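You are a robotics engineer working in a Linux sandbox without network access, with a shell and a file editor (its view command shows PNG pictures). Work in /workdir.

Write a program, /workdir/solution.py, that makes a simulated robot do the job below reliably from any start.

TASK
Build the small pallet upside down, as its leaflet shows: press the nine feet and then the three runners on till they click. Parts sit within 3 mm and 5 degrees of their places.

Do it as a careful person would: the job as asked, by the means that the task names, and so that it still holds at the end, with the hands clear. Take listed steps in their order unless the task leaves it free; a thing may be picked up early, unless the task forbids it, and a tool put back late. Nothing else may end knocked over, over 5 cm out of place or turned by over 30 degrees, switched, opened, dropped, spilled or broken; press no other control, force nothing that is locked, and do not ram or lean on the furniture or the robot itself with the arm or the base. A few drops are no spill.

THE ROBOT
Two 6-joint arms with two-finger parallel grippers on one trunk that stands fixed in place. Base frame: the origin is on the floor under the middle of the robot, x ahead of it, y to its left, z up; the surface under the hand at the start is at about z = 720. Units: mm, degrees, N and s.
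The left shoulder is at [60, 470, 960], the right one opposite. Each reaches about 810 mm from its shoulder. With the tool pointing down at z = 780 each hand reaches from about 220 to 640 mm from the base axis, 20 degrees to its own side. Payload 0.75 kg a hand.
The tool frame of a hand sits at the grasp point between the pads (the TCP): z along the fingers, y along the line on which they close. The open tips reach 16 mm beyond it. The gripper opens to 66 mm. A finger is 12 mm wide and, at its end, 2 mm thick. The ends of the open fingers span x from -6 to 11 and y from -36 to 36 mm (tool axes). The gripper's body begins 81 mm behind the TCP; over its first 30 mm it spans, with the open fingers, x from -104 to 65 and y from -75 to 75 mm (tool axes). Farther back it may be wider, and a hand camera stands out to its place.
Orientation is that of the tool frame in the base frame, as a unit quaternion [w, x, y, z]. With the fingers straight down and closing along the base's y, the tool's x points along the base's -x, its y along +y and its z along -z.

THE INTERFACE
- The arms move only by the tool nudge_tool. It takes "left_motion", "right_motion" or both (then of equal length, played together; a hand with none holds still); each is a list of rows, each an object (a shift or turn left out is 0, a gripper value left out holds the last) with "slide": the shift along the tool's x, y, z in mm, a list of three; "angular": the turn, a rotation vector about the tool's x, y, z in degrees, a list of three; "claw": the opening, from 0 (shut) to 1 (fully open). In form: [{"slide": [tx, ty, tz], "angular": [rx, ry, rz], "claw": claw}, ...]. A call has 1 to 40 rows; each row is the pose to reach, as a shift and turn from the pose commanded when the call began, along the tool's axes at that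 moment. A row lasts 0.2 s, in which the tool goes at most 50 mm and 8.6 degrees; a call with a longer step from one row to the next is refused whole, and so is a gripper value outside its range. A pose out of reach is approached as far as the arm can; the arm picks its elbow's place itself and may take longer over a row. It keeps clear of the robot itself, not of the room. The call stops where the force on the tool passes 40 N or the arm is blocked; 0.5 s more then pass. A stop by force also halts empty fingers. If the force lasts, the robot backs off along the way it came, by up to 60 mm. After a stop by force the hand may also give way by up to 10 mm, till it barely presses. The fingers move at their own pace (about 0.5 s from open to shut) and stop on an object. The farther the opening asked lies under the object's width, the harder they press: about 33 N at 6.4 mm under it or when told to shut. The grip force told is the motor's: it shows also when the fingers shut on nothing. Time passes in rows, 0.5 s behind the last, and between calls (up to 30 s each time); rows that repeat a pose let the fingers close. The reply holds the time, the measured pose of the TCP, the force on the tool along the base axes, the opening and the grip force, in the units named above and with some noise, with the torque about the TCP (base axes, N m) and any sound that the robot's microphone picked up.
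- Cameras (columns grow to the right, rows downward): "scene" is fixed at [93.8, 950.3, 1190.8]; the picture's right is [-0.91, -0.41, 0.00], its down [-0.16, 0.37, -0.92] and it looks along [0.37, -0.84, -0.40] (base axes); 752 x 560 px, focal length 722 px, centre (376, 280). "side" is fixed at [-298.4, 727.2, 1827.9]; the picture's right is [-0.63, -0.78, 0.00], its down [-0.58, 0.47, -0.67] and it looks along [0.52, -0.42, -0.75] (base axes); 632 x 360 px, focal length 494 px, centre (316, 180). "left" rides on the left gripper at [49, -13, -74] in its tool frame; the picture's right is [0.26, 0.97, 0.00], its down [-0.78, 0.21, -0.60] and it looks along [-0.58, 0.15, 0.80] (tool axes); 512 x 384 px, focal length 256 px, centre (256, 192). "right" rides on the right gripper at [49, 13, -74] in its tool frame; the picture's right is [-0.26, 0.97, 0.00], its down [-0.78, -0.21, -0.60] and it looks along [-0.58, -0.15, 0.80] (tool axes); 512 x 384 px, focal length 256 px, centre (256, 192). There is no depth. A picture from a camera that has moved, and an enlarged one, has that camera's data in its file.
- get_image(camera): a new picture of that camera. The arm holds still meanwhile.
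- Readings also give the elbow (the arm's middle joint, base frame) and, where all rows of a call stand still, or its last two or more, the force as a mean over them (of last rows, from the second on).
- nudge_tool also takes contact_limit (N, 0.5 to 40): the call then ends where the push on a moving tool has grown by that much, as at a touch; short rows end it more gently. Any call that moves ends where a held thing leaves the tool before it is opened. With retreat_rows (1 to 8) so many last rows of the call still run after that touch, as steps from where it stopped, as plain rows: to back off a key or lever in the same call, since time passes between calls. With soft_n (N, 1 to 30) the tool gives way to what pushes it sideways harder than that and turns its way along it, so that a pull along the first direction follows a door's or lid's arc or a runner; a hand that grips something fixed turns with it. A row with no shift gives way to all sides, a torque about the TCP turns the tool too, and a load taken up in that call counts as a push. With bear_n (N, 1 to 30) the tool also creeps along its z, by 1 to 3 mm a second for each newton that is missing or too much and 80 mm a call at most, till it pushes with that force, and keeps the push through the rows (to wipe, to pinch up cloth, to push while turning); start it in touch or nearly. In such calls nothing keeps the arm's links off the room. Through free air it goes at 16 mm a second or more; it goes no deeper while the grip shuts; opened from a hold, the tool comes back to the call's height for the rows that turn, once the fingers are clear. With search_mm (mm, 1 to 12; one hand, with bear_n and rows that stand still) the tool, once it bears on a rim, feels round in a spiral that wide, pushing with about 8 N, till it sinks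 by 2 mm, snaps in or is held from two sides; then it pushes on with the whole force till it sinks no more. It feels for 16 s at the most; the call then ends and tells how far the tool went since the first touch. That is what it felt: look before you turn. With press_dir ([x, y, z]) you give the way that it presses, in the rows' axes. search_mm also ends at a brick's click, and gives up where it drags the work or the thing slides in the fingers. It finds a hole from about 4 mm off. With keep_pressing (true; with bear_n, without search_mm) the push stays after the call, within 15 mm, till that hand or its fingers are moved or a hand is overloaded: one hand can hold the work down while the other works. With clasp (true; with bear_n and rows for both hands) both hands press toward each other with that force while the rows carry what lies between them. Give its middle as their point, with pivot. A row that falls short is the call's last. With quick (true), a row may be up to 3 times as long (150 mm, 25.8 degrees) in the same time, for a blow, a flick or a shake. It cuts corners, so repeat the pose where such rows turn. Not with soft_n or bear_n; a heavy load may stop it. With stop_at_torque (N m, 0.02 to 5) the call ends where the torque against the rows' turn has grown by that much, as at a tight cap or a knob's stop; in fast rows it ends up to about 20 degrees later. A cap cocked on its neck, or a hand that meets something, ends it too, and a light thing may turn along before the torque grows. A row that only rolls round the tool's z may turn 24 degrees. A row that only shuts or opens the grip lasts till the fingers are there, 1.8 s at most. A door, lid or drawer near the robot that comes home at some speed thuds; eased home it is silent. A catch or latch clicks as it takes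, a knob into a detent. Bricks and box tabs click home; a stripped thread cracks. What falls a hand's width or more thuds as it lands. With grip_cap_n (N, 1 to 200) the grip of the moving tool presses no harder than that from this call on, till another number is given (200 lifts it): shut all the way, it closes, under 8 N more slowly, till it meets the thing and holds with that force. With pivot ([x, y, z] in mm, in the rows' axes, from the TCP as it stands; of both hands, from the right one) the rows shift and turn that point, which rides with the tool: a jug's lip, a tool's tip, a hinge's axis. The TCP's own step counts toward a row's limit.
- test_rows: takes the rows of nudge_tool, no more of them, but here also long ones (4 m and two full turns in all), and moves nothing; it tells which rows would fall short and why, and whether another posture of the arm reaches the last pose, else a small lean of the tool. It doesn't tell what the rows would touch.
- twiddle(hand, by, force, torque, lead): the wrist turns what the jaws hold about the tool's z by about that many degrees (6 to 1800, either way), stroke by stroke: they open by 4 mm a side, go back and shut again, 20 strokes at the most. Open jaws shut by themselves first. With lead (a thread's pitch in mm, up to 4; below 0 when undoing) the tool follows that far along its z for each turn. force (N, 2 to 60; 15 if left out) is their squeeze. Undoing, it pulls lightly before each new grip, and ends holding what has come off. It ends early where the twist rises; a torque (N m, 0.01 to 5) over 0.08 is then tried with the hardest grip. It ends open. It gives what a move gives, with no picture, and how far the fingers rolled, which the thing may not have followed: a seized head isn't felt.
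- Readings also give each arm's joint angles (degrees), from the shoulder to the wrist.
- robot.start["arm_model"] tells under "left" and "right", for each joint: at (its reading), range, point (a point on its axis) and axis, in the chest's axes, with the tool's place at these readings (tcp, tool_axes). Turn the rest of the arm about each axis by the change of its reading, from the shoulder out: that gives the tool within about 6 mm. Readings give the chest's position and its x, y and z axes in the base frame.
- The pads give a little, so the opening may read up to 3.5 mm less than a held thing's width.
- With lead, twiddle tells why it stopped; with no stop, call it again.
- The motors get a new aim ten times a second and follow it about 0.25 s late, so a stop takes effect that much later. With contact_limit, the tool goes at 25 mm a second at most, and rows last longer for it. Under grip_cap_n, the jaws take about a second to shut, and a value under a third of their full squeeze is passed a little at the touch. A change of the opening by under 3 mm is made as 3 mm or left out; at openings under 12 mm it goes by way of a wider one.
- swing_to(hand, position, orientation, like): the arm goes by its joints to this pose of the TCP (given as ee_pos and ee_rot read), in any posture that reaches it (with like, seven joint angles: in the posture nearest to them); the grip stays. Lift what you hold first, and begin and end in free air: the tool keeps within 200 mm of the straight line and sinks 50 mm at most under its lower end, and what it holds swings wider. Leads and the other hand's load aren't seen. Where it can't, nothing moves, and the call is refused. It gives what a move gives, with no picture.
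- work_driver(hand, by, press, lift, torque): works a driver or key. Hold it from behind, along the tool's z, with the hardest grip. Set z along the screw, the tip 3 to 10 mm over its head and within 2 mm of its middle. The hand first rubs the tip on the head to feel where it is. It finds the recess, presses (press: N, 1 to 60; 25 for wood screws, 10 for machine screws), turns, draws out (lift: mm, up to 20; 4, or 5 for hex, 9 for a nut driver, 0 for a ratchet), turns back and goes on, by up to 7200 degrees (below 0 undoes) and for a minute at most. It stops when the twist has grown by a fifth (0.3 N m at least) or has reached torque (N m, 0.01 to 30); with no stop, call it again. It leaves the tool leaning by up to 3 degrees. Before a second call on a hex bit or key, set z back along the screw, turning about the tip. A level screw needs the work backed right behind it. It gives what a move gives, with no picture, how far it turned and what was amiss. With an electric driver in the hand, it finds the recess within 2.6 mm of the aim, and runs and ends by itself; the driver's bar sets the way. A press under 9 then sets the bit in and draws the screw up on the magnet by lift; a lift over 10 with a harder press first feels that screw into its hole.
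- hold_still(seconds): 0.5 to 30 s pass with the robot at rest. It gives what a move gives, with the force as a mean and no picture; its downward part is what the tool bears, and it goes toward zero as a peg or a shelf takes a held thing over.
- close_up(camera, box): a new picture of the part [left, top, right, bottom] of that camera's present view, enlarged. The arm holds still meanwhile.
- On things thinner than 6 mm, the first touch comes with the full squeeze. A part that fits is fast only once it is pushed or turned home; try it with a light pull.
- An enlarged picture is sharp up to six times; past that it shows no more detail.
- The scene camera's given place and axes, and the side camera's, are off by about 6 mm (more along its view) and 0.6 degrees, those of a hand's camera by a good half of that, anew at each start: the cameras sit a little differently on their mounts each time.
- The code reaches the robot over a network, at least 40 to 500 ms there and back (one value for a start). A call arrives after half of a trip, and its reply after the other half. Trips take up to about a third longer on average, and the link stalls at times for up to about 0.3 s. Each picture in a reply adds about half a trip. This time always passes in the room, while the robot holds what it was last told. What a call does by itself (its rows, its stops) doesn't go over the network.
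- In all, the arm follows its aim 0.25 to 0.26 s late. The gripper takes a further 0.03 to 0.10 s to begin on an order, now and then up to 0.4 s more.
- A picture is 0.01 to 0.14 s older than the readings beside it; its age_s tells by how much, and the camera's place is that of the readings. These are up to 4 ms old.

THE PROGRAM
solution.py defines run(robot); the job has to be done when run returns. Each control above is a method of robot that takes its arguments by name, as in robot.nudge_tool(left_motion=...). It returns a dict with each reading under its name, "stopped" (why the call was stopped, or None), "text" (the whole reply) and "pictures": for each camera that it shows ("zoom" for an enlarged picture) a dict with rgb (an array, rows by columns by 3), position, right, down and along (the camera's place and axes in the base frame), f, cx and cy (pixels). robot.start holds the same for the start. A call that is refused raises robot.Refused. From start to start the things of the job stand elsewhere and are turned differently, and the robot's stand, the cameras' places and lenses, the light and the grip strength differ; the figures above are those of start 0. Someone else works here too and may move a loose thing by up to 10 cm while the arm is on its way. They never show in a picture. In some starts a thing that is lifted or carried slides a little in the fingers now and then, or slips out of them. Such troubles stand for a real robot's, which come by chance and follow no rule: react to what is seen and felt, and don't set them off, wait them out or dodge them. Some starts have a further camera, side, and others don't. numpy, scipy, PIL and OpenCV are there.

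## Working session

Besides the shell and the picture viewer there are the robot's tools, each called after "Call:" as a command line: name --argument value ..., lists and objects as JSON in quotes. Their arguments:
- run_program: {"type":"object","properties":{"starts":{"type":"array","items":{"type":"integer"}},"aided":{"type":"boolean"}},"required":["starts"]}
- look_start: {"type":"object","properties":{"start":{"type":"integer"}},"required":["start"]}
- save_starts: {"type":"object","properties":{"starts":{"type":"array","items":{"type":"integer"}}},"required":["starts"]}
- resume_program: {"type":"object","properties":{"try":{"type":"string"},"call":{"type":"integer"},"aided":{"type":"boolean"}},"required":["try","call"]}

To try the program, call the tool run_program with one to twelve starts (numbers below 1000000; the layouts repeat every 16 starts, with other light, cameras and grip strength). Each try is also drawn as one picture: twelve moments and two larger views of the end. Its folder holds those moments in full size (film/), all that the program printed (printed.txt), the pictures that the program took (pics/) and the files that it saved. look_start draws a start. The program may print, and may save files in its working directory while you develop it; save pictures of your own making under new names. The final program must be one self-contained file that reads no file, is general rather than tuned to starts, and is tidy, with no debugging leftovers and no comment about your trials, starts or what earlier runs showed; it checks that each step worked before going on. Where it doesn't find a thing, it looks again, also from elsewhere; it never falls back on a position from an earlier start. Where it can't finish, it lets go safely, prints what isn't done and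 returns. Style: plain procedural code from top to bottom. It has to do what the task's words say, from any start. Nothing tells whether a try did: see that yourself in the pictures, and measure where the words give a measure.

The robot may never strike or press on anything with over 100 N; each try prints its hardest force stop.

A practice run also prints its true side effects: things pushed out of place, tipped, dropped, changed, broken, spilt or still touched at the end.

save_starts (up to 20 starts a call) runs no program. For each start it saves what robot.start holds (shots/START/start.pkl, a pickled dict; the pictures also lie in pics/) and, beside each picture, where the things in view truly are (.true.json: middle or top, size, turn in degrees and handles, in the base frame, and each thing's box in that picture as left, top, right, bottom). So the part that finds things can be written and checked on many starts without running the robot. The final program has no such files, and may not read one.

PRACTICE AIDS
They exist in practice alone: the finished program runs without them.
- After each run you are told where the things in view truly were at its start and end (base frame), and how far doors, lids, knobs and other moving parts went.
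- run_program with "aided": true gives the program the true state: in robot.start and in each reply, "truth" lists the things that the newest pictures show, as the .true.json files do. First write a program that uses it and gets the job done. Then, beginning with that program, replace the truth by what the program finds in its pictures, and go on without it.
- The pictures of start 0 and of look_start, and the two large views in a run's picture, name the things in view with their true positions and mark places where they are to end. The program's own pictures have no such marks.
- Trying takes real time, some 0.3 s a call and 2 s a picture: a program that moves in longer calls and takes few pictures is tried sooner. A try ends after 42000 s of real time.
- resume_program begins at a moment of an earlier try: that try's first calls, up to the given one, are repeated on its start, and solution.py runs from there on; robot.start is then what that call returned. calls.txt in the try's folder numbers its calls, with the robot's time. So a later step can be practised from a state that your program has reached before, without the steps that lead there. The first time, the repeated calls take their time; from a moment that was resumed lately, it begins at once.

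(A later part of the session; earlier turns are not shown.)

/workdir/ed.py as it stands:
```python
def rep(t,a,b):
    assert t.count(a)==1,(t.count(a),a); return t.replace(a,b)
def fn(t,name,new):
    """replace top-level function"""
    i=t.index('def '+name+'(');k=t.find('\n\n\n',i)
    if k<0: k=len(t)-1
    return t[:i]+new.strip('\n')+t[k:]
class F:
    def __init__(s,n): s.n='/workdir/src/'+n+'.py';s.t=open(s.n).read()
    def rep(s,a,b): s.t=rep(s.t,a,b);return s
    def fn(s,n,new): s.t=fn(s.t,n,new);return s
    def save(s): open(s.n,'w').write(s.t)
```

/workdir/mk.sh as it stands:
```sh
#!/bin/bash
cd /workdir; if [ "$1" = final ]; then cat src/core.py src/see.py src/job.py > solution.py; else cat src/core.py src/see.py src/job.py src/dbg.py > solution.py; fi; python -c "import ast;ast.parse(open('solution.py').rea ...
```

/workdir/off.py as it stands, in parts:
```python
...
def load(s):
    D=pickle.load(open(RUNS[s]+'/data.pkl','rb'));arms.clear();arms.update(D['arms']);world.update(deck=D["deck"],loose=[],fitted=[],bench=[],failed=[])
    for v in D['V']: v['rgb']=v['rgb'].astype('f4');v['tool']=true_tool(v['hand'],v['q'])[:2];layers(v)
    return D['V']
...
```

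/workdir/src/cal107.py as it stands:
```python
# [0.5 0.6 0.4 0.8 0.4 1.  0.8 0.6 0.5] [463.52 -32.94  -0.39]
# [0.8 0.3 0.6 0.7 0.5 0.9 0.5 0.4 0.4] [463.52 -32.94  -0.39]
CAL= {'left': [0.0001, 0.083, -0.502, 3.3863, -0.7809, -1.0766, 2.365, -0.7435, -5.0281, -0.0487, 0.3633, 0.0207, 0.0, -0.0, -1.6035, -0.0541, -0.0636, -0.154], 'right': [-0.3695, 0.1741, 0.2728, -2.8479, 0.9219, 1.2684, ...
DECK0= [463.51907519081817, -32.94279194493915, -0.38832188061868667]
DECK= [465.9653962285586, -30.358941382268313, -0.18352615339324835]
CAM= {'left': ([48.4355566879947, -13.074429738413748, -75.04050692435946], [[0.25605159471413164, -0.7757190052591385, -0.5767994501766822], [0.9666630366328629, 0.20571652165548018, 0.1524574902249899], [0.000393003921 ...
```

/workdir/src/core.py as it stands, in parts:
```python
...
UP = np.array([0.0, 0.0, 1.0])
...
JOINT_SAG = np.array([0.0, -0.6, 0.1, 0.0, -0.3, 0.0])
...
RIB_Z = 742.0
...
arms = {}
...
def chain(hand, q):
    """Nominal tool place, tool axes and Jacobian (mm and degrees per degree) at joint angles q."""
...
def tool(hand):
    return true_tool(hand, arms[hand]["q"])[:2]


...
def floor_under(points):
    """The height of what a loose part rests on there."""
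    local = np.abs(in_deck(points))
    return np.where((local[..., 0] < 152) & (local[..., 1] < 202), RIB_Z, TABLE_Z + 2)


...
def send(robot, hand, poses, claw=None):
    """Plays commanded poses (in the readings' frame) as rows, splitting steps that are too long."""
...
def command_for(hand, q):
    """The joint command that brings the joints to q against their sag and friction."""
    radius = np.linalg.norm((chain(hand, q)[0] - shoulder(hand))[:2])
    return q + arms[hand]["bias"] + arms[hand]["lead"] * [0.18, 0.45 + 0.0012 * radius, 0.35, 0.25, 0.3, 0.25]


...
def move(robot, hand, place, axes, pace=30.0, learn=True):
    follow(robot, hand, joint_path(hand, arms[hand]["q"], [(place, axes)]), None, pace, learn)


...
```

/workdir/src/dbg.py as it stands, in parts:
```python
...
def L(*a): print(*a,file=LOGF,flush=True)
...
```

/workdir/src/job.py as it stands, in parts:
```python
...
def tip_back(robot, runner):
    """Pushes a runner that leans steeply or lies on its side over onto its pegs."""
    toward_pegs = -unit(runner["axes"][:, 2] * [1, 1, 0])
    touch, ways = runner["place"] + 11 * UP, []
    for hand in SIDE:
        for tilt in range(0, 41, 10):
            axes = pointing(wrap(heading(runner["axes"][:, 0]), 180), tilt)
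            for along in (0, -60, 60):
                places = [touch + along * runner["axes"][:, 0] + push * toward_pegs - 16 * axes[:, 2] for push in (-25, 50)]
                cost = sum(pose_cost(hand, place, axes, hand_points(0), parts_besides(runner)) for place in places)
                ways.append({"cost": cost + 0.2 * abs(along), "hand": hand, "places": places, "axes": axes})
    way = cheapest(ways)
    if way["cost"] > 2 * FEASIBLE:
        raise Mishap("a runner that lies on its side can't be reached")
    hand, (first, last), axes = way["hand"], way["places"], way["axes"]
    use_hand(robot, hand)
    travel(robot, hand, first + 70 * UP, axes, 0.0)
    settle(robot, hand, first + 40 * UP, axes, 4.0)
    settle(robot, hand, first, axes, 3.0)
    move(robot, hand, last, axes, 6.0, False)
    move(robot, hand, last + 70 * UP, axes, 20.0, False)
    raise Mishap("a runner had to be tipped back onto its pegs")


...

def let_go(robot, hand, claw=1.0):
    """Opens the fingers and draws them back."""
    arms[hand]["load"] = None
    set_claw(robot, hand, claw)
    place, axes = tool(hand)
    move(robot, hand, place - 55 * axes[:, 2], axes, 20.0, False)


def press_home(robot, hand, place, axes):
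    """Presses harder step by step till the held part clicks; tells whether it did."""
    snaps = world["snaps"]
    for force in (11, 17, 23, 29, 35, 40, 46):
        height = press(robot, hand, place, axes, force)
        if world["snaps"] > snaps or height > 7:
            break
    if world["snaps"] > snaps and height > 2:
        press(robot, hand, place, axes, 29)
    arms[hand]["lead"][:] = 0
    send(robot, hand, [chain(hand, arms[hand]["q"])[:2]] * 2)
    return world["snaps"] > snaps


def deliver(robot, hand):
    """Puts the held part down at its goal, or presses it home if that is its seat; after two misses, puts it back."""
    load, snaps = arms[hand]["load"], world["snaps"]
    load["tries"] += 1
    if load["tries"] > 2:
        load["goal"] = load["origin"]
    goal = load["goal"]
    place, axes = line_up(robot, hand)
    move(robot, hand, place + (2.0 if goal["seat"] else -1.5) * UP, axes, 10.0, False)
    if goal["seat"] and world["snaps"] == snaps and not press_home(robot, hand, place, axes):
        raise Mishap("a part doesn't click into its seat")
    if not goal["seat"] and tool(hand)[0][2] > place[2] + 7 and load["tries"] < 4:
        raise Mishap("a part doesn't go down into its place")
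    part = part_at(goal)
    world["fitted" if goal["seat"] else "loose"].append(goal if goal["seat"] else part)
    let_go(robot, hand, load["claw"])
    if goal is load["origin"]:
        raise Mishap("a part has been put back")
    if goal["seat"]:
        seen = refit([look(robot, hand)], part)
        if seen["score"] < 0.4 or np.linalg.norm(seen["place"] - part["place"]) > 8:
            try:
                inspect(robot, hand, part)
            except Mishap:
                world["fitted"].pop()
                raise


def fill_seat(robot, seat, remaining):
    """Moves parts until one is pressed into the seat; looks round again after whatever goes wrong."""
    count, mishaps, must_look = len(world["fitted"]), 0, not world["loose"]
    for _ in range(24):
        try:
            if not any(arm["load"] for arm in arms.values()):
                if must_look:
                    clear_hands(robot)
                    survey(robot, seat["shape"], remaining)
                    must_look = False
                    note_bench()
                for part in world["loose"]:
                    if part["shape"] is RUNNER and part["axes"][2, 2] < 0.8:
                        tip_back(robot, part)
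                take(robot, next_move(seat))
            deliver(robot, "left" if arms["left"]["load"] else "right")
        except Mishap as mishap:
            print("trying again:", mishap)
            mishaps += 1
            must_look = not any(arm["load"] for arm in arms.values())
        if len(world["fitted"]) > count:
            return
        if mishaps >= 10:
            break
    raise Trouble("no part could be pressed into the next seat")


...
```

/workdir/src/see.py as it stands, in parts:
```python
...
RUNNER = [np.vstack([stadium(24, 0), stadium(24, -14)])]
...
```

View /workdir/runs/025_start107/film.png

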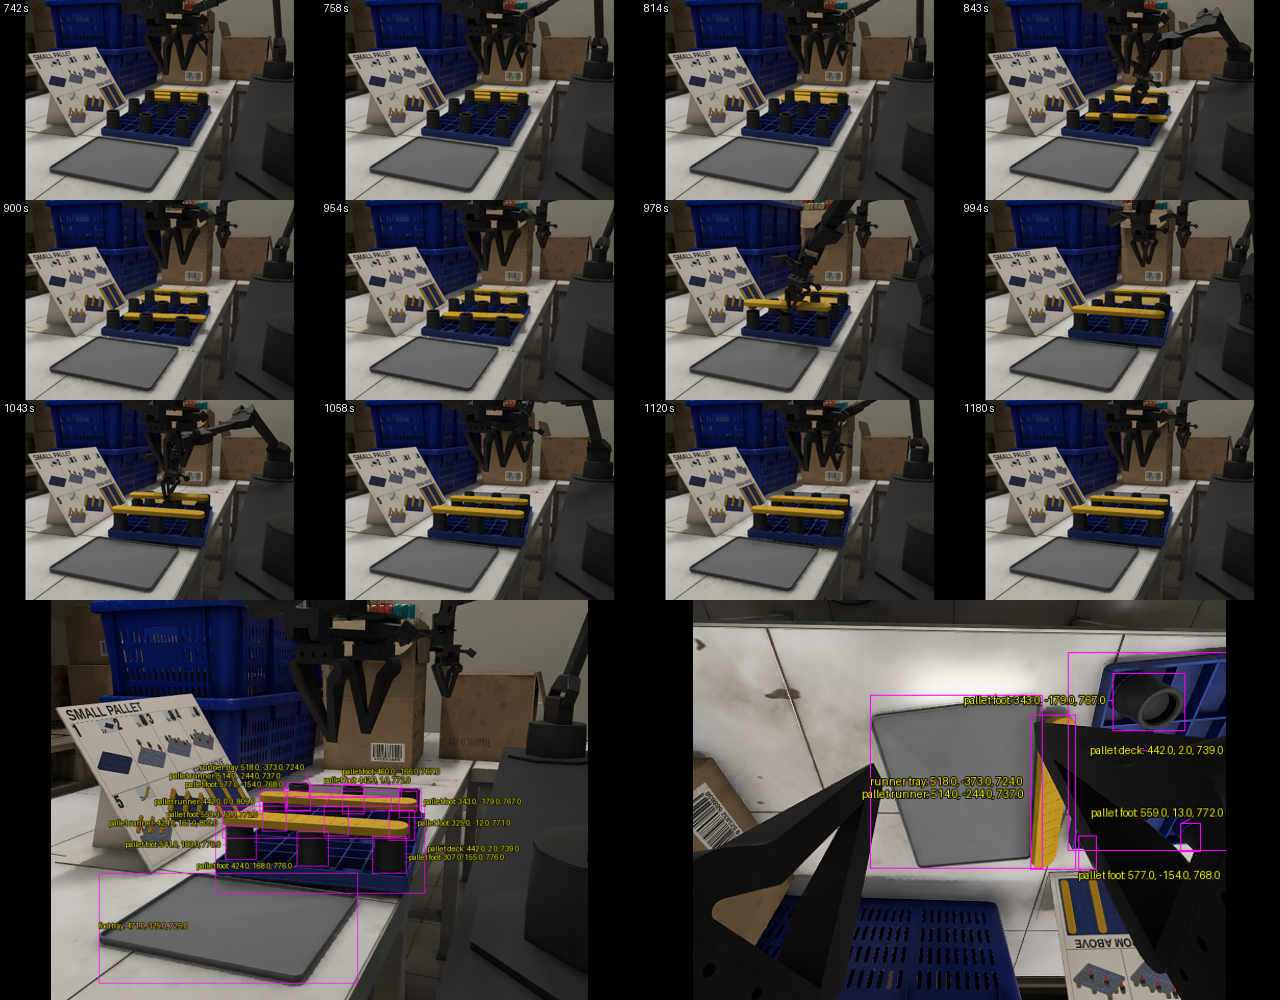

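```bash
cd /workdir && cut -c1-230 runs/025_start107/log.txt | grep -v "^   refit\|^   deck" | head -150
```

```text
[ 0.   0.1 -0.5  3.4 -0.8 -1.1  2.5 -1.2 -5.2 -0.2  0.2  0.1  0.  -0.  -1.6 -0.1 -0.1 -0.2]
[ -0.4   0.2   0.3  -2.8   0.9   1.3   4.5   2.9 -10.5  -0.1  -0.   -0.1  -8.    0.9   0.4  -0.5  -0.4  -0.2]
survey views 0 2 expected 3 ['[ 508. -385.  750.] t0 0.94', '[ 498. -307.  750.] t0 0.92', '[ 517. -463.  750.] t0 0.92']
t=753.0 call~5 SEAT 9 right [ 498.3 -306.6  750.3] -> [-34.5  72.  768. ] seat=False cost 115 tilt 20 cpu 0.9
   inspect 2 [ 0.1 -0.1  0.3] 0.90 TRUE-est [ 0.9  0.6 -0.6] tilt 0 yaw 6.8 deckerr [0. 0. 0.]
   settle 1 [ 0.4 -0.   0.3  0.1 -0.1  0. ] q [ 23.  33. 112. -15.  16.  31.] reach 386
   took 47.2 [-20.6  -0.    5. ]
SCENARIO drop tray [ 1.4 15.  30. ] 54.74889980372933
!!! MISHAP scenario drop call~ 18 view 3 t 777.8
survey views 4 6 expected 3 ['[ 508. -385.  750.] t0 0.93', '[ 506. -249.  750.] t47 0.93', '[ 517. -463.  750.] t0 0.92']
   settle 1 [ 0.9  0.5 -1.9 -0.   0.5 -0. ] q [29. 42. 73.  4. 64. 25.] reach 518
   settle 1 [ 0.3  0.4 -0.2  0.2  0.1  0. ] q [29. 46. 75.  4. 59. 25.] reach 515
!!! MISHAP a runner had to be tipped back onto its pegs call~ 27 view 5 t 798.9
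survey views 6 8 expected 3 ['[ 517. -463.  750.] t0 0.93', '[ 508. -385.  750.] t0 0.93', '[ 505. -257.  752.] t22 0.91']
t=807.3 call~33 SEAT 9 right [ 507.7 -384.7  750.4] -> [-34.5  72.  768. ] seat=False cost 117 tilt 16 cpu 0.9
   inspect 8 [ 0.6 -0.   0.3] 0.90 TRUE-est [ 0.4  0.4 -0.7] tilt 0 yaw 6.8 deckerr [0. 0. 0.]
   settle 1 [ 0.   1.8 -0.3  0.1  0.2  0.2] q [ 12.  32. 112.   1.  19.   5.] reach 386
   took 47.2 [-22.7  -0.    3.7]
   load 10 [-0.  -0.7  0.2] [-0.1 -0.4  0.5] 0.81
   settle 1 [-0.7 -1.  -3.7 -0.6  0.2 -0.2] q [59. 61. 40. -9. 68. 51.] reach 586
   load 11 [-0.1  0.   0.3] [-0.3 -0.1 -0.1] 0.83
   settle 2 [ 0.6 -0.6 -0.3 -0.2 -0.2 -0.2] q [ 59.  62.  41. -10.  66.  51.] reach 586
   lined TRUE-est [ 0.5 -0.1  1.3] tilt 1 yaw 9.8 deckerr [-0.7 -0.4 -0.1]
   let go at [-0.1  0.9  0.1] TRUE-est [0.2 1.2 1. ] tilt 0 yaw 9.8 deckerr [-0.7 -0.4 -0.1]
t=842.5 call~52 SEAT 9 left [432.3  42.1 768. ] -> [  0. 168. 812.] seat=True cost 34 tilt 12 cpu 0.1
   inspect 12 [0.2 0.2 0.2] 0.91 TRUE-est [-0.   1.   0.8] tilt 0 yaw 9.8 deckerr [-0.7 -0.4 -0.1]
   settle 1 [ 0.2 -0.  -0.5  0.3  0.2 -0. ] q [ 54.  52.  65. -16.  60.  71.] reach 541
   took 47.2 [-10.9   0.   -1.7]
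SCENARIO drop deck [ 4.8  2.8 36.5] 0
!!! MISHAP scenario drop call~ 66 view 13 t 870.0
   travel miss 12 bias 1.0 left
survey views 14 20 expected 3 ['[ 517. -463.  750.] t0 0.92', '[ 506. -260.  750.] t0 0.88', '[437.  45. 767.] t1 0.85']
t=892.1 call~79 SEAT 9 left [437.1  45.5 766.9] -> [  0. 168. 812.] seat=True cost 39 tilt 12 cpu 0.1
   inspect 20 [-0.6 -2.4  0.1] 0.91 TRUE-est [0.9 0.1 1.9] tilt 0 yaw 9.8 deckerr [-0.  -0.4 -0.1]
   settle 1 [ 0.7 -0.6 -0.5  0.1 -0.   0.1] q [ 55.  52.  67. -17.  59.  73.] reach 537
   took 47.2 [-22.3   0.    0.8]
SCENARIO drop deck [ 6.5 -6.  26.8] 0
!!! MISHAP scenario drop call~ 93 view 21 t 921.7
survey views 22 28 expected 3 ['[ 517. -463.  750.] t0 0.93', '[ 505. -257.  751.] t24 0.87', '[446.  39. 765.] t1 0.83']
t=943.8 call~106 SEAT 9 left [446.5  39.2 765. ] -> [  0. 168. 812.] seat=True cost 60 tilt 20 cpu 0.9
   inspect 28 [-1.6 -3.6  0.1] 0.88 TRUE-est [0.5 0.5 3.9] tilt 2 yaw 9.8 deckerr [-0.1 -0.3 -0.1]
   settle 1 [-0.3  1.9 -0.7  0.3 -0.  -0.4] q [ 57.  52.  68. -27.  56.  81.] reach 537
   took 47.2 [-23.    0.    4.2]
   load 30 [-0.3  0.8 -0.6] [0.2 0.  0.6] 0.78
   settle 1 [ 0.8 -1.1  0.7 -0.   0.1 -0. ] q [ 47.  30.  91. -23.  48.  60.] reach 465
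   load 31 [-0.1 -0.1 -0.1] [ 0.2  0.1 -0.1] 0.76
   settle 1 [-0.2 -0.5  1.   0.1 -0.2 -0.2] q [ 47.  32.  92. -25.  45.  62.] reach 463
   lined TRUE-est [ 1.5 -0.2  1.9] tilt 1 yaw 0.8 deckerr [0.4 0.2 0. ]
   press 11 h 6.4 before [ 1.5 -0.5  6.9] after [ 1.5 -0.6  6.4 -0.1 -0.5 -0.2] [-12.8, 11.0, 15.9]
      >> 125 ['heard: snap']
   press 17 h -3.5 before [ 1.5 -0.6  6.4] after [-0.3  1.2 -3.5  0.3 -0.1 -0.5] [-2.7, 0.6, 6.5]
   let go at [-0.3  0.9 -3.4] TRUE-est [-23.7   0.7  35. ] tilt 6 yaw 3.8 deckerr [-13.4   8.5   4. ]
   inspect 33 [-38.6  18.8   8.4] 0.86 TRUE-est [-2.7  0.3  1.6] tilt 1 yaw 4.8 deckerr [-26.1  21.7   5. ]
t=993.0 call~131 SEAT 10 right [ 517.1 -462.6  750.3] -> [  0.   0. 812.] seat=True cost 23 tilt 16 cpu 0.0
   inspect 34 [0.6 0.3 0.3] 0.90 TRUE-est [-0.6  0.9 -0.6] tilt 0 yaw 6.8 deckerr [-26.1  21.7   5. ]
   settle 1 [ 1.1  0.7  0.4 -0.3  0.1 -0.1] q [  1.  35. 105.   8.  23. -12.] reach 412
   took 47.2 [ 1.6 -0.  -3.2]
   load 36 [-0.2 -0.3  0.4] [-0.4 -0.4  0.2] 0.77
!!! MISHAP the deck has moved call~ 150 view 40 t 1029.8
   load 41 [-0.  -0.1  0.4] [-0.1 -0.2 -0.2] 0.77
   settle 1 [ 0.3 -0.4 -0.1 -0.1  0.2  0.2] q [54. 52. 49. -9. 69. 50.] reach 573
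   load 42 [-0.1  0.1  0.1] [-0.1 -0.1 -0.1] 0.75
   settle 1 [ 0.3 -0.2 -0.1 -0.2 -0.   0.1] q [ 54.  53.  50. -10.  67.  51.] reach 571
   lined TRUE-est [-0.3 -0.5  0.1] tilt 1 yaw 4.8 deckerr [ 0.1  0.3 -0.1]
      >> 159 ['heard: snap']
   press 11 h 3.3 before [ 1.3  0.2 12.1] after [ 0.7 -0.8  3.3 -0.  -0.1 -0. ] [-3.6, -5.2, 10.9]
   press 29 h 3.0 before [ 0.7 -0.8  3.3] after [ 0.9 -0.8  3.  -0.1 -0.2 -0. ] [-5.9, -6.5, 10.9]
   let go at [ 0.9 -0.7  3.2] TRUE-est [ 1.1 -0.7  6. ] tilt 1 yaw 4.8 deckerr [ 1.1  1.3 -0.1]
   inspect 44 [ 0.3 -0.6  5.7] 0.91 TRUE-est [ 0.7 -0.1  0.3] tilt 1 yaw 4.8 deckerr [ 1.1  1.3 -0.1]
t=1057.4 call~166 SEAT 11 right [ 505.1 -257.3  751.5] -> [   0. -168.  812.] seat=True cost 98 tilt 12 cpu 0.9
   inspect 45 [-5.7  7.9 -0. ] 0.45 TRUE-est [ 6.1 -0.8 -0.4] tilt 46 yaw 4.8 deckerr [ 1.1  1.3 -0.1]
!!! MISHAP a part has moved call~ 171 view 46 t 1073.9
      >> 173 ['right hand out of reach, approached as far as the arm can: row 4 (row 4: joint 2 at its end (1 is at the shoulder); short by 3.0 mm and 2.0 degrees)']
   RENEW right [ 0.3 -1.5  1.8  0.2 -0.9  0.6]
!!! MISHAP the right arm was stopped on its way call~ 173 view 46 t 1078.1
survey views 47 49 expected 1 ['[ 506. -242.  746.] t49 0.93']
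   settle 1 [-1.3 -0.3 -2.3 -0.4  0.2  0.1] q [30. 43. 73.  3. 64. 23.] reach 520
   settle 1 [-1.4  1.5 -0.4  0.3 -0.   0.2] q [30. 46. 74.  4. 58. 22.] reach 517
!!! MISHAP a runner had to be tipped back onto its pegs call~ 182 view 48 t 1101.3
   travel miss 3 bias 1.9 right
survey views 49 51 expected 1 ['[ 507. -249.  749.] t29 0.92']
!!! MISHAP no part for the next seat is in sight and within reach call~ 188 view 50 t 1110.1
survey views 51 53 expected 1 ['[ 508. -252.  750.] t0 0.87']
t=1117.3 call~192 SEAT 11 right [ 507.8 -252.4  750.1] -> [   0. -168.  812.] seat=True cost 30 tilt 12 cpu 0.0
   inspect 53 [-1.5 -0.4 -0.2] 0.89 TRUE-est [ 1.  -2.5  0.1] tilt 22 yaw 6.8 deckerr [ 1.1  1.3 -0.1]
!!! MISHAP a part has moved call~ 197 view 54 t 1132.0
survey views 55 57 expected 1 ['[ 507. -250.  748.] t25 0.91']
!!! MISHAP no part for the next seat is in sight and within reach call~ 203 view 56 t 1147.2
survey views 57 59 expected 1 ['[ 507. -249.  749.] t31 0.92']
!!! MISHAP no part for the next seat is in sight and within reach call~ 207 view 58 t 1154.8
survey views 59 61 expected 1 ['[ 506. -250.  747.] t25 0.93']
!!! MISHAP no part for the next seat is in sight and within reach call~ 211 view 60 t 1161.5
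survey views 61 63 expected 1 ['[ 508. -249.  743.] t28 0.94']
!!! MISHAP no part for the next seat is in sight and within reach call~ 215 view 62 t 1169.1
survey views 63 65 expected 1 ['[ 507. -249.  749.] t31 0.92']
!!! MISHAP no part for the next seat is in sight and within reach call~ 219 view 64 t 1175.6
```

```bash
cd /workdir && grep -n "" runs/025_start107/log.txt | sed -n '/load 30/,/SEAT 10/p' | cut -c1-250; head -5 runs/025_start107/calls.txt | cut -c1-300; wc -l runs/025_start107/calls.txt; cat t12.py; ls runs/025_start107 | head -100 | tr '\n' ' '
```

```text
58:   load 30 [-0.3  0.8 -0.6] [0.2 0.  0.6] 0.78
59:   deck True [-0.3 -0.4 -0.1] (84, 11, 0.94)
60:   settle 1 [ 0.8 -1.1  0.7 -0.   0.1 -0. ] q [ 47.  30.  91. -23.  48.  60.] reach 465
61:   load 31 [-0.1 -0.1 -0.1] [ 0.2  0.1 -0.1] 0.76
62:   deck True [-0.3 -0.1 -0.1] (64, 11, 0.98)
63:   settle 1 [-0.2 -0.5  1.   0.1 -0.2 -0.2] q [ 47.  32.  92. -25.  45.  62.] reach 463
64:   lined TRUE-est [ 1.5 -0.2  1.9] tilt 1 yaw 0.8 deckerr [0.4 0.2 0. ]
65:   press 11 h 6.4 before [ 1.5 -0.5  6.9] after [ 1.5 -0.6  6.4 -0.1 -0.5 -0.2] [-12.8, 11.0, 15.9]
66:      >> 125 ['heard: snap']
67:   press 17 h -3.5 before [ 1.5 -0.6  6.4] after [-0.3  1.2 -3.5  0.3 -0.1 -0.5] [-2.7, 0.6, 6.5]
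68:   let go at [-0.3  0.9 -3.4] TRUE-est [-23.7   0.7  35. ] tilt 6 yaw 3.8 deckerr [-13.4   8.5   4. ]
69:   refit [32] [122.9  -3.6   0. ] 0.38
70:   inspect 33 [-38.6  18.8   8.4] 0.86 TRUE-est [-2.7  0.3  1.6] tilt 1 yaw 4.8 deckerr [-26.1  21.7   5. ]
71:t=993.0 call~131 SEAT 10 right [ 517.1 -462.6  750.3] -> [  0.   0. 812.] seat=True cost 23 tilt 16 cpu 0.0
1 3.1 s nudge_tool
2 6.5 s nudge_tool
3 6.9 s get_image
4 11.1 s nudge_tool
5 11.5 s get_image
666 runs/025_start107/calls.txt
from dv import *
run=glob.glob('runs/'+sys.argv[1]+'*')[0]
ims=[]
for k in sys.argv[2:]:
    v=lv(run,int(k));ps=[dict(p,shape=FOOT if p['shape']=='FOOT' else RUNNER) for p in v.get('loose',[])]
    if v['load']: p,R=v['tool'];ps.append(dict(shape=v['load']['shape'],place=p+R@v['load']['place'],axes=R@v['load']['axes']))
    ims.append(show(v,ps));print(k,v['q'].round(0),v['tool'][0].round(0))
tile(ims,3 if len(ims)>4 else 2,'v/a.png')
calls.txt film film.png log.txt pics printed.txt solution.py v000.pkl v001.pkl v002.pkl v003.pkl v004.pkl v005.pkl v006.pkl v007.pkl v008.pkl v009.pkl v010.pkl v011.pkl v012.pkl v013.pkl v014.pkl v015.pkl v016.pkl v017.pkl v018.pkl v019.pkl v020.pkl v021.pkl v022.pkl v023.pkl v024.pkl v025.pkl v026.pkl v027.pkl v028.pkl v029.pkl v030.pkl v031.pkl v032.pkl v033.pkl v034.pkl v035.pkl v036.pkl v037.pkl v038.pkl v039.pkl v040.pkl v041.pkl v042.pkl v043.pkl v044.pkl v045.pkl v046.pkl v047.pkl v048.pkl v049.pkl v050.pkl v051.pkl v052.pkl v053.pkl v054.pkl v055.pkl v056.pkl v057.pkl v058.pkl v059.pkl v060.pkl v061.pkl v062.pkl v063.pkl v064.pkl 
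```

```bash
cd /workdir && python t12.py 025_start107 28 29 30 31 32 33; python - <<'E'
import pickle
for k in (29,30,31,32,33):
    v=pickle.load(open(f'/workdir/runs/025_start107/v{k:03d}.pkl','rb'));print(k,v['width'],v['tool'][0].round(1),v['tool'][1].round(2).tolist())
E
sed -n 540,570p runs/025_start107/calls.txt
```

```text
28 [60. 37. 62. -4. 84. 70.] [324.  20. 921.]
29 [ 59.  46.  69. -26.  61.  81.] [404.  29. 813.]
30 [ 46.  28.  90. -22.  51.  58.] [443. 136. 870.]
31 [ 47.  30.  91. -23.  48.  60.] [444. 135. 846.]
32 [ 49.  29.  96. -25.  48.  63.] [417. 144. 837.]
33 [50. 17. 85. -3. 80. 50.] [343. 136. 971.]
29 60.8 [404.2  29.3 813.3] [[-0.92, -0.18, 0.36], [-0.17, 0.98, 0.07], [-0.36, -0.0, -0.93]]
30 47.2 [443.4 136.2 870.3] [[-0.94, -0.01, 0.34], [-0.01, 1.0, -0.0], [-0.34, -0.01, -0.94]]
31 47.2 [443.7 135.3 845.7] [[-0.94, -0.01, 0.34], [-0.01, 1.0, 0.0], [-0.34, 0.0, -0.94]]
32 61.6 [417.  143.8 837.5] [[-0.95, -0.0, 0.32], [0.01, 1.0, 0.04], [-0.32, 0.05, -0.95]]
33 61.2 [343.  135.7 971. ] [[-1.0, 0.01, -0.0], [0.01, 1.0, -0.0], [0.0, -0.0, -1.0]]
540 943.8 s nudge_tool
541 944.2 s get_image
542 953.5 s nudge_tool
543 957.5 s nudge_tool
544 957.9 s get_image
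545 958.5 s get_image
546 961.0 s nudge_tool
547 962.4 s nudge_tool
548 962.8 s get_image
549 964.7 s nudge_tool
550 966.2 s nudge_tool
551 968.0 s nudge_tool
552 971.0 s nudge_tool
553 971.5 s get_image
554 973.1 s nudge_tool
555 974.4 s nudge_tool
556 974.9 s get_image
557 976.6 s nudge_tool
558 977.9 s nudge_tool
559 978.3 s get_image
560 980.0 s nudge_tool
561 982.4 s nudge_tool
562 984.6 s nudge_tool
563 986.0 s nudge_tool
564 987.5 s nudge_tool
565 989.3 s nudge_tool
566 989.7 s get_image
567 990.3 s get_image
568 993.0 s nudge_tool
569 993.3 s get_image
570 994.0 s get_image
```

View /workdir/v/a.png

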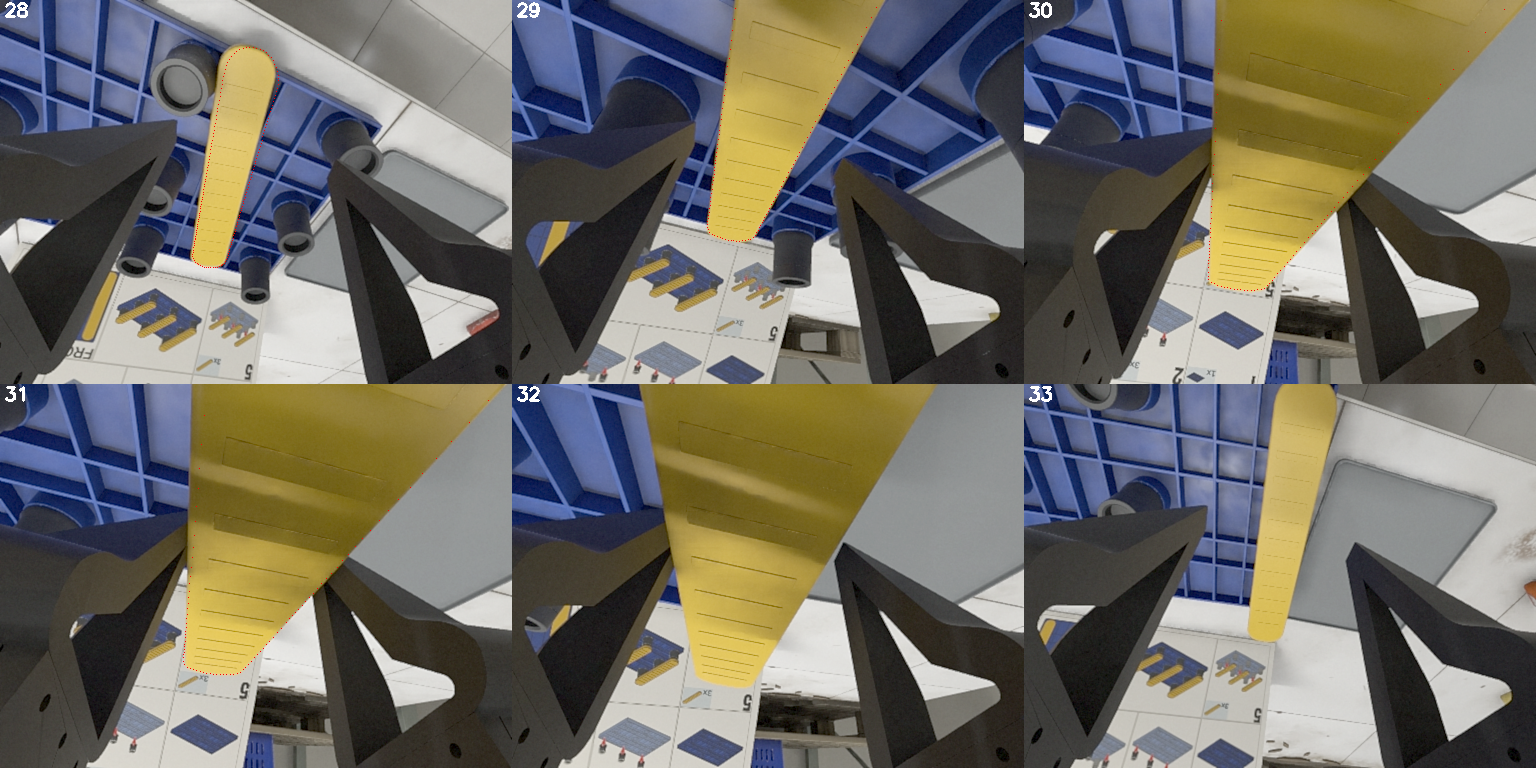

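```bash
cd /workdir && ls runs/025_start107/pics | grep png | tr '\n' ' '; grep -n "RUNNER_HOLDS =" -A2 src_v20/job.py; grep -h "let go at" runs/01[89]*/log.txt runs/02*/log.txt | awk '{print}' | cut -c1-120 | python -c "
import sys,re,numpy as np
R=[]
for l in sys.stdin:
    m=re.findall(r'\[([^\]]*)\]',l)
    if len(m)>1: R.append([float(x) for x in (m[0]+' '+m[1]).split()][:6]) if len((m[0]+' '+m[1]).split())==6 else None
R=np.array(R);print(len(R));n=np.linalg.norm(R[:,3:],axis=1);print(np.sort(n)[-15:]);print(R[np.argsort(-n)[:8]])
"
```

```text
474_right.png 476_left.png 477_right.png 478_scene.png 481_right.png 483_right.png 485_right.png 486_scene.png 489_right.png 499_right.png 501_right.png 511_right.png 513_right.png 515_right.png 516_scene.png 519_right.png 524_right.png 527_right.png 531_scene.png 535_scene.png 538_left.png 539_scene.png 542_left.png 553_right.png 555_right.png 557_right.png 559_right.png 561_right.png 563_right.png 567_left.png 568_scene.png 571_left.png 582_right.png 584_right.png 586_right.png 588_right.png 590_right.png 592_right.png 596_left.png 597_scene.png 600_left.png 605_left.png 608_left.png 611_scene.png 618_scene.png 619_left.png 621_left.png 622_scene.png 625_right.png 626_scene.png 629_right.png 634_right.png 636_right.png 638_right.png 640_right.png 642_right.png 644_right.png 645_right.png 648_right.png 651_scene.png 658_scene.png 659_right.png 661_right.png 662_scene.png 664_right.png 665_scene.png 668_right.png 672_right.png 674_right.png 683_right.png 685_right.png 687_right.png 689_right.png 692_right.png 693_scene.png 696_right.png 700_right.png 702_right.png 704_right.png 706_right.png 708_right.png 710_right.png 712_right.png 714_right.png 716_right.png 718_right.png 25:RUNNER_HOLDS = [hold(RUNNER, [x, 0, -3], tilt,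 claw=0.92, cost=0.4 * tilt - 0.5 * x)
26-                for tilt in range(12, 37, 4) for x in (0, -12, -24)]
27-
376
[ 4.70850295  4.93355855  4.96487663  5.04876222  6.14003257  6.14735716
  6.59241989  6.64906008  6.71863081  7.42428448  8.04052237 12.49399856
 20.51560382 36.64928376 42.27505174]
[[ -0.3   0.9  -3.4 -23.7   0.7  35. ]
 [  0.1   0.7   4.7  -1.9  36.6   0. ]
 [  3.1  -3.3  18.5  12.9 -15.8  -2.2]
 [  0.5   8.8   2.7   0.9  11.5  -4.8]
 [  0.1  -0.    6.1  -2.   -1.7   7.6]
 [  0.8   0.1   1.8   3.4  -6.6   0. ]
 [  5.2  -0.9   1.9   6.5  -1.7   0. ]
 [  1.9   0.9  -0.1   1.5   6.4   1. ]]
```

```bash
cd /workdir && python - <<'E'
import cv2,numpy as np
ims=[]
for k in (611,618):
    im=cv2.imread(f'runs/025_start107/pics/{k}_scene.png');ims.append(cv2.resize(im[150:450,250:600],None,fx=2.2,fy=2.2,interpolation=cv2.INTER_CUBIC))
cv2.imwrite('v/a.png',np.hstack(ims))
E
grep -n "let go at" runs/01[89]*/log.txt runs/02*/log.txt | grep -E "\[-1.9 36.6|12.9 -15.8| 11.5 -4.8|-1.7  7.6|-6.6  0|6.5 -1.7|6.4 1." | cut -c1-200
```

```text
runs/018_start0/log.txt:158:   let go at [0.1 0.7 4.7] TRUE-est [-1.9 36.6  0. ] tilt 93 yaw -87.4 deckerr [ 0.5 -0.6 -0.4]
runs/020_start110/log.txt:199:   let go at [ 5.2 -0.9  1.9] TRUE-est [ 6.5 -1.7  0. ] tilt 93 yaw -0.7 deckerr [ 0.1  0.4 -0. ]
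runs/021_start122/log.txt:305:   let go at [0.8 0.1 1.8] TRUE-est [ 3.4 -6.6  0. ] tilt 93 yaw 45.6 deckerr [-0.4 -0.2 -0.3]
runs/021_start123/log.txt:419:   let go at [0.5 8.8 2.7] TRUE-est [ 0.9 11.5 -4.8] tilt 0 yaw 3.6 deckerr [0.1 0.8 0.2]
runs/021_start124/log.txt:370:   let go at [ 0.1 -0.   6.1] TRUE-est [-2.  -1.7  7.6] tilt 24 yaw 13.6 deckerr [-0.5 -0.2 -0.1]
runs/021_start124/log.txt:435:   let go at [ 3.1 -3.3 18.5] TRUE-est [ 12.9 -15.8  -2.2] tilt 12 yaw 0.6 deckerr [-0.4  1.9 -0.2]
runs/024_start107/log.txt:27:   let go at [ 1.9  0.9 -0.1] TRUE-est [1.5 6.4 1. ] tilt 1 yaw 8.8 deckerr [-0.5 -0.2 -0.1]
```

View /workdir/v/a.png

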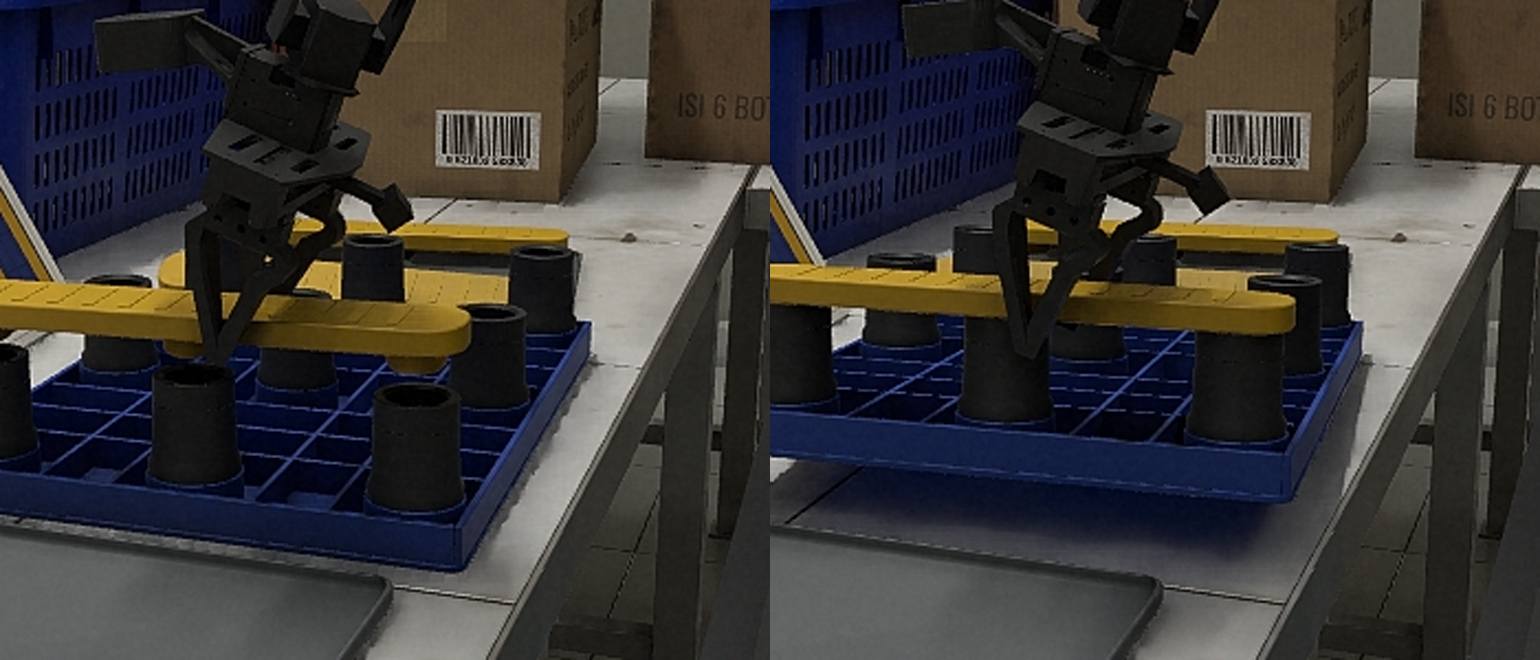

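```bash
cd /workdir && cat > solution.py <<'E'
def run(robot):
    for k in ('time','left_ee_pos','left_ee_rot','left_grip_width','left_wrist_force','left_joint angles'): print(k,robot.start[k])
    robot.get_image(camera='left');robot.close_up(camera='scene',box=[280,220,480,370])
E
```

```text
(no output)
```

Call:
resume_program --try "025_start107" --call 562

```text
start 107: the program ran to its end; ended at 986 s after 2 calls; force stops 0; side effects: pallet runner is still touched; picture: runs/026_start107/film.png
truly, at the start (base frame, mm): pallet deck middle [466.0, -23.0, 733.0], turned -89.0 degrees; pallet foot middle [382.0, 402.0, 756.0], turned -90.0 degrees; pallet foot middle [383.0, 326.0, 756.0], turned -90.0 degrees; pallet foot middle [383.0, 250.0, 756.0], turned -90.0 degrees; pallet foot middle [470.0, 402.0, 756.0], turned -90.0 degrees; pallet foot middle [471.0, 326.0, 756.0], turned -90.0 degrees; pallet foot middle [471.0, 250.0, 756.0], turned -90.0 degrees; pallet foot middle [577.0, 410.0, 747.0], turned -171.0 degrees; pallet foot middle [559.0, 327.0, 756.0], turned -90.0 degrees; pallet foot middle [643.0, 307.0, 743.0], turned 134.0 degrees; pallet runner middle [507.0, -295.0, 737.0], turned -82.0 degrees; pallet runner middle [518.0, -373.0, 737.0], turned -82.0 degrees; pallet runner middle [528.0, -450.0, 737.0], turned -82.0 degrees; foot tray middle [471.0, 326.0, 725.0], turned -90.0 degrees; runner tray middle [518.0, -373.0, 724.0], turned -82.0 degrees
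truly, at the end (base frame, mm): pallet deck middle [469.0, -20.0, 733.0], turned -89.0 degrees; pallet foot middle [584.0, 150.0, 766.0], turned -60.0 degrees; pallet foot middle [587.0, -18.0, 766.0], turned -100.0 degrees; pallet foot middle [590.0, -186.0, 766.0], turned -120.0 degrees; pallet foot middle [466.0, 148.0, 766.0], turned -120.0 degrees; pallet foot middle [469.0, -20.0, 766.0], turned -79.0 degrees; pallet foot middle [472.0, -188.0, 766.0], turned -109.0 degrees; pallet foot middle [351.0, -22.0, 766.0], turned 12.0 degrees; pallet foot middle [354.0, -190.0, 766.0], turned -129.0 degrees; pallet foot middle [348.0, 146.0, 766.0], turned 11.0 degrees; pallet runner middle [513.0, -251.0, 740.0], turned -86.0 degrees; pallet runner middle [466.0, 148.0, 799.0], turned -89.0 degrees; pallet runner middle [528.0, -450.0, 737.0], turned -82.0 degrees; foot tray middle [471.0, 325.0, 725.0], turned -90.0 degrees; runner tray middle [518.0, -373.0, 724.0], turned -82.0 degrees; pallet leaflet middle [788.0, 20.0, 853.0], turned -87.0 degrees
truly, parts that move: barcode reader clear key slides from 0 (shut) to 2 (open) mm: -0 at the start, -0 to -0 on the way, -0 at the end; left full carton flap turns from 0 (shut) to 190 (open) degrees: 243 at the start, 243 to 243 on the way, 243 at the end; barcode reader power key slides from 0 (shut) to 2 (open) mm: -0 at the start, -0 to -0 on the way, -0 at the end
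time 984.6
left_ee_pos [445.3, 146.5, 804.6]
left_ee_rot [0.185, 0.012, 0.982, 0.025]
left_grip_width 47.2
left_wrist_force [-2.5, 1.4, 8.3]
left_joint angles [46.8, 34.5, 0.0, 93.2, -26.1, 42.3, 63.3]
```

Call:
resume_program --try "025_start107" --call 563

```text
start 107: the program ran to its end; ended at 987 s after 2 calls; force stops 0; side effects: pallet runner is still touched; picture: runs/027_start107/film.png
truly, at the start (base frame, mm): pallet deck middle [466.0, -23.0, 733.0], turned -89.0 degrees; pallet foot middle [382.0, 402.0, 756.0], turned -90.0 degrees; pallet foot middle [383.0, 326.0, 756.0], turned -90.0 degrees; pallet foot middle [383.0, 250.0, 756.0], turned -90.0 degrees; pallet foot middle [470.0, 402.0, 756.0], turned -90.0 degrees; pallet foot middle [471.0, 326.0, 756.0], turned -90.0 degrees; pallet foot middle [471.0, 250.0, 756.0], turned -90.0 degrees; pallet foot middle [577.0, 410.0, 747.0], turned -171.0 degrees; pallet foot middle [559.0, 327.0, 756.0], turned -90.0 degrees; pallet foot middle [643.0, 307.0, 743.0], turned 134.0 degrees; pallet runner middle [507.0, -295.0, 737.0], turned -82.0 degrees; pallet runner middle [518.0, -373.0, 737.0], turned -82.0 degrees; pallet runner middle [528.0, -450.0, 737.0], turned -82.0 degrees; foot tray middle [471.0, 326.0, 725.0], turned -90.0 degrees; runner tray middle [518.0, -373.0, 724.0], turned -82.0 degrees
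truly, at the end (base frame, mm): pallet deck middle [469.0, -20.0, 733.0], turned -89.0 degrees; pallet foot middle [584.0, 150.0, 766.0], turned -60.0 degrees; pallet foot middle [587.0, -18.0, 766.0], turned -100.0 degrees; pallet foot middle [590.0, -186.0, 766.0], turned -120.0 degrees; pallet foot middle [466.0, 148.0, 766.0], turned -120.0 degrees; pallet foot middle [469.0, -20.0, 766.0], turned -79.0 degrees; pallet foot middle [472.0, -188.0, 766.0], turned -109.0 degrees; pallet foot middle [351.0, -22.0, 766.0], turned 12.0 degrees; pallet foot middle [354.0, -190.0, 766.0], turned -129.0 degrees; pallet foot middle [348.0, 146.0, 766.0], turned 11.0 degrees; pallet runner middle [513.0, -251.0, 740.0], turned -86.0 degrees; pallet runner middle [466.0, 148.0, 799.0], turned -89.0 degrees; pallet runner middle [528.0, -450.0, 737.0], turned -82.0 degrees; foot tray middle [471.0, 325.0, 725.0], turned -90.0 degrees; runner tray middle [518.0, -373.0, 724.0], turned -82.0 degrees; pallet leaflet middle [788.0, 20.0, 853.0], turned -87.0 degrees
time 986.0
left_ee_pos [445.3, 146.5, 804.6]
left_ee_rot [0.185, 0.013, 0.982, 0.025]
left_grip_width 47.2
left_wrist_force [2.4, -5.1, 2.1]
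left_joint angles [46.8, 34.5, 0.0, 93.2, -26.1, 42.3, 63.3]
```

Call:
resume_program --try "025_start107" --call 564

```text
start 107: the program ran to its end; ended at 989 s after 2 calls; force stops 0; side effects: none; picture: runs/028_start107/film.png
truly, at the start (base frame, mm): pallet deck middle [466.0, -23.0, 733.0], turned -89.0 degrees; pallet foot middle [382.0, 402.0, 756.0], turned -90.0 degrees; pallet foot middle [383.0, 326.0, 756.0], turned -90.0 degrees; pallet foot middle [383.0, 250.0, 756.0], turned -90.0 degrees; pallet foot middle [470.0, 402.0, 756.0], turned -90.0 degrees; pallet foot middle [471.0, 326.0, 756.0], turned -90.0 degrees; pallet foot middle [471.0, 250.0, 756.0], turned -90.0 degrees; pallet foot middle [577.0, 410.0, 747.0], turned -171.0 degrees; pallet foot middle [559.0, 327.0, 756.0], turned -90.0 degrees; pallet foot middle [643.0, 307.0, 743.0], turned 134.0 degrees; pallet runner middle [507.0, -295.0, 737.0], turned -82.0 degrees; pallet runner middle [518.0, -373.0, 737.0], turned -82.0 degrees; pallet runner middle [528.0, -450.0, 737.0], turned -82.0 degrees; foot tray middle [471.0, 326.0, 725.0], turned -90.0 degrees; runner tray middle [518.0, -373.0, 724.0], turned -82.0 degrees
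truly, at the end (base frame, mm): pallet deck middle [469.0, -20.0, 733.0], turned -89.0 degrees; pallet foot middle [584.0, 150.0, 766.0], turned -60.0 degrees; pallet foot middle [587.0, -18.0, 766.0], turned -100.0 degrees; pallet foot middle [590.0, -186.0, 766.0], turned -120.0 degrees; pallet foot middle [466.0, 148.0, 766.0], turned -120.0 degrees; pallet foot middle [469.0, -20.0, 766.0], turned -79.0 degrees; pallet foot middle [472.0, -188.0, 766.0], turned -109.0 degrees; pallet foot middle [351.0, -22.0, 766.0], turned 12.0 degrees; pallet foot middle [354.0, -190.0, 766.0], turned -129.0 degrees; pallet foot middle [348.0, 146.0, 766.0], turned 11.0 degrees; pallet runner middle [513.0, -251.0, 740.0], turned -86.0 degrees; pallet runner middle [466.0, 148.0, 799.0], turned -89.0 degrees; pallet runner middle [528.0, -450.0, 737.0], turned -82.0 degrees; foot tray middle [471.0, 325.0, 725.0], turned -90.0 degrees; runner tray middle [518.0, -373.0, 724.0], turned -82.0 degrees; pallet leaflet middle [788.0, 20.0, 853.0], turned -87.0 degrees
time 987.5
left_ee_pos [445.8, 151.6, 802.8]
left_ee_rot [0.186, 0.008, 0.982, 0.03]
left_grip_width 61.2
left_wrist_force [3.9, -4.1, 0.4]
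left_joint angles [46.5, 34.4, 0.0, 93.8, -26.8, 42.2, 64.0]
```

```bash
cd /workdir && python - <<'E'
from ed import *
f=F('job')
f.fn('let_go','''
def let_go(robot, hand, claw=1.0):
    """Opens the fingers, centres them again if the hand springs aside, and draws them back."""
    arms[hand]["load"] = None
    place, axes = tool(hand)
    set_claw(robot, hand, claw)
    if abs((tool(hand)[0] - place) @ axes[:, 1]) > 3:
        move(robot, hand, place, axes, 15.0)
    move(robot, hand, place - 55 * axes[:, 2], axes, 20.0, False)
''')
f.rep('''    send(robot, hand, [chain(hand, arms[hand]["q"])[:2]] * 2)
''','''    send(robot, hand, [chain(hand, command_for(hand, arms[hand]["q"]) - JOINT_SAG)[:2]] * 2)
''')
f.rep('''    let_go(robot, hand, load["claw"])
''','''    let_go(robot, hand, 1.0 if goal["seat"] else load["claw"])
''')
f.rep('''    touch, ways = runner["place"] + 11 * UP, []
''','''    touch, ways = runner["place"] + (20 * abs(runner["axes"][2, 1]) - 7) * UP, []
''')
f.rep('''    """Pushes a runner that leans steeply or lies on its side over onto its pegs."""''','''    """Pushes a runner that leans or lies on its side over onto its pegs."""''')
f.rep('''                    if part["shape"] is RUNNER and part["axes"][2, 2] < 0.8:
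''','''                    steepest = 0.3 if floor_under(part["place"]) < RIB_Z else 0.6
                    if part["shape"] is RUNNER and abs(part["axes"][2, 1]) > steepest:
''')
f.save()
d=F('dbg')
d.t+='''_sc=set_claw
def set_claw(robot,hand,claw):
    p,R=tool(hand);_sc(robot,hand,claw)
    if claw>0: L('   spring',(tool(hand)[0]-p)@R)
'''
d.save()
E
./mk.sh && cat src/scen2.py src/cal107.py >> solution.py && echo "SEED=6" >> solution.py; grep -h "MISHAP" runs/01[1-9]*/log.txt runs/020*/log.txt | sed 's/call~.*//' | sort | uniq -c
```

```text
      1 !!! MISHAP a part doesn't click into its seat 
      4 !!! MISHAP a part doesn't go down into its place 
      1 !!! MISHAP a part has been put back 
      9 !!! MISHAP a part has moved 
      6 !!! MISHAP a part is not where it was 
      4 !!! MISHAP a part slipped from the left hand 
      5 !!! MISHAP a part slipped from the right hand 
      5 !!! MISHAP the deck has moved 
      2 !!! MISHAP the grip missed a part 
      2 !!! MISHAP the left arm didn't get to its aim 
      4 !!! MISHAP the left arm was stopped on its way 
```

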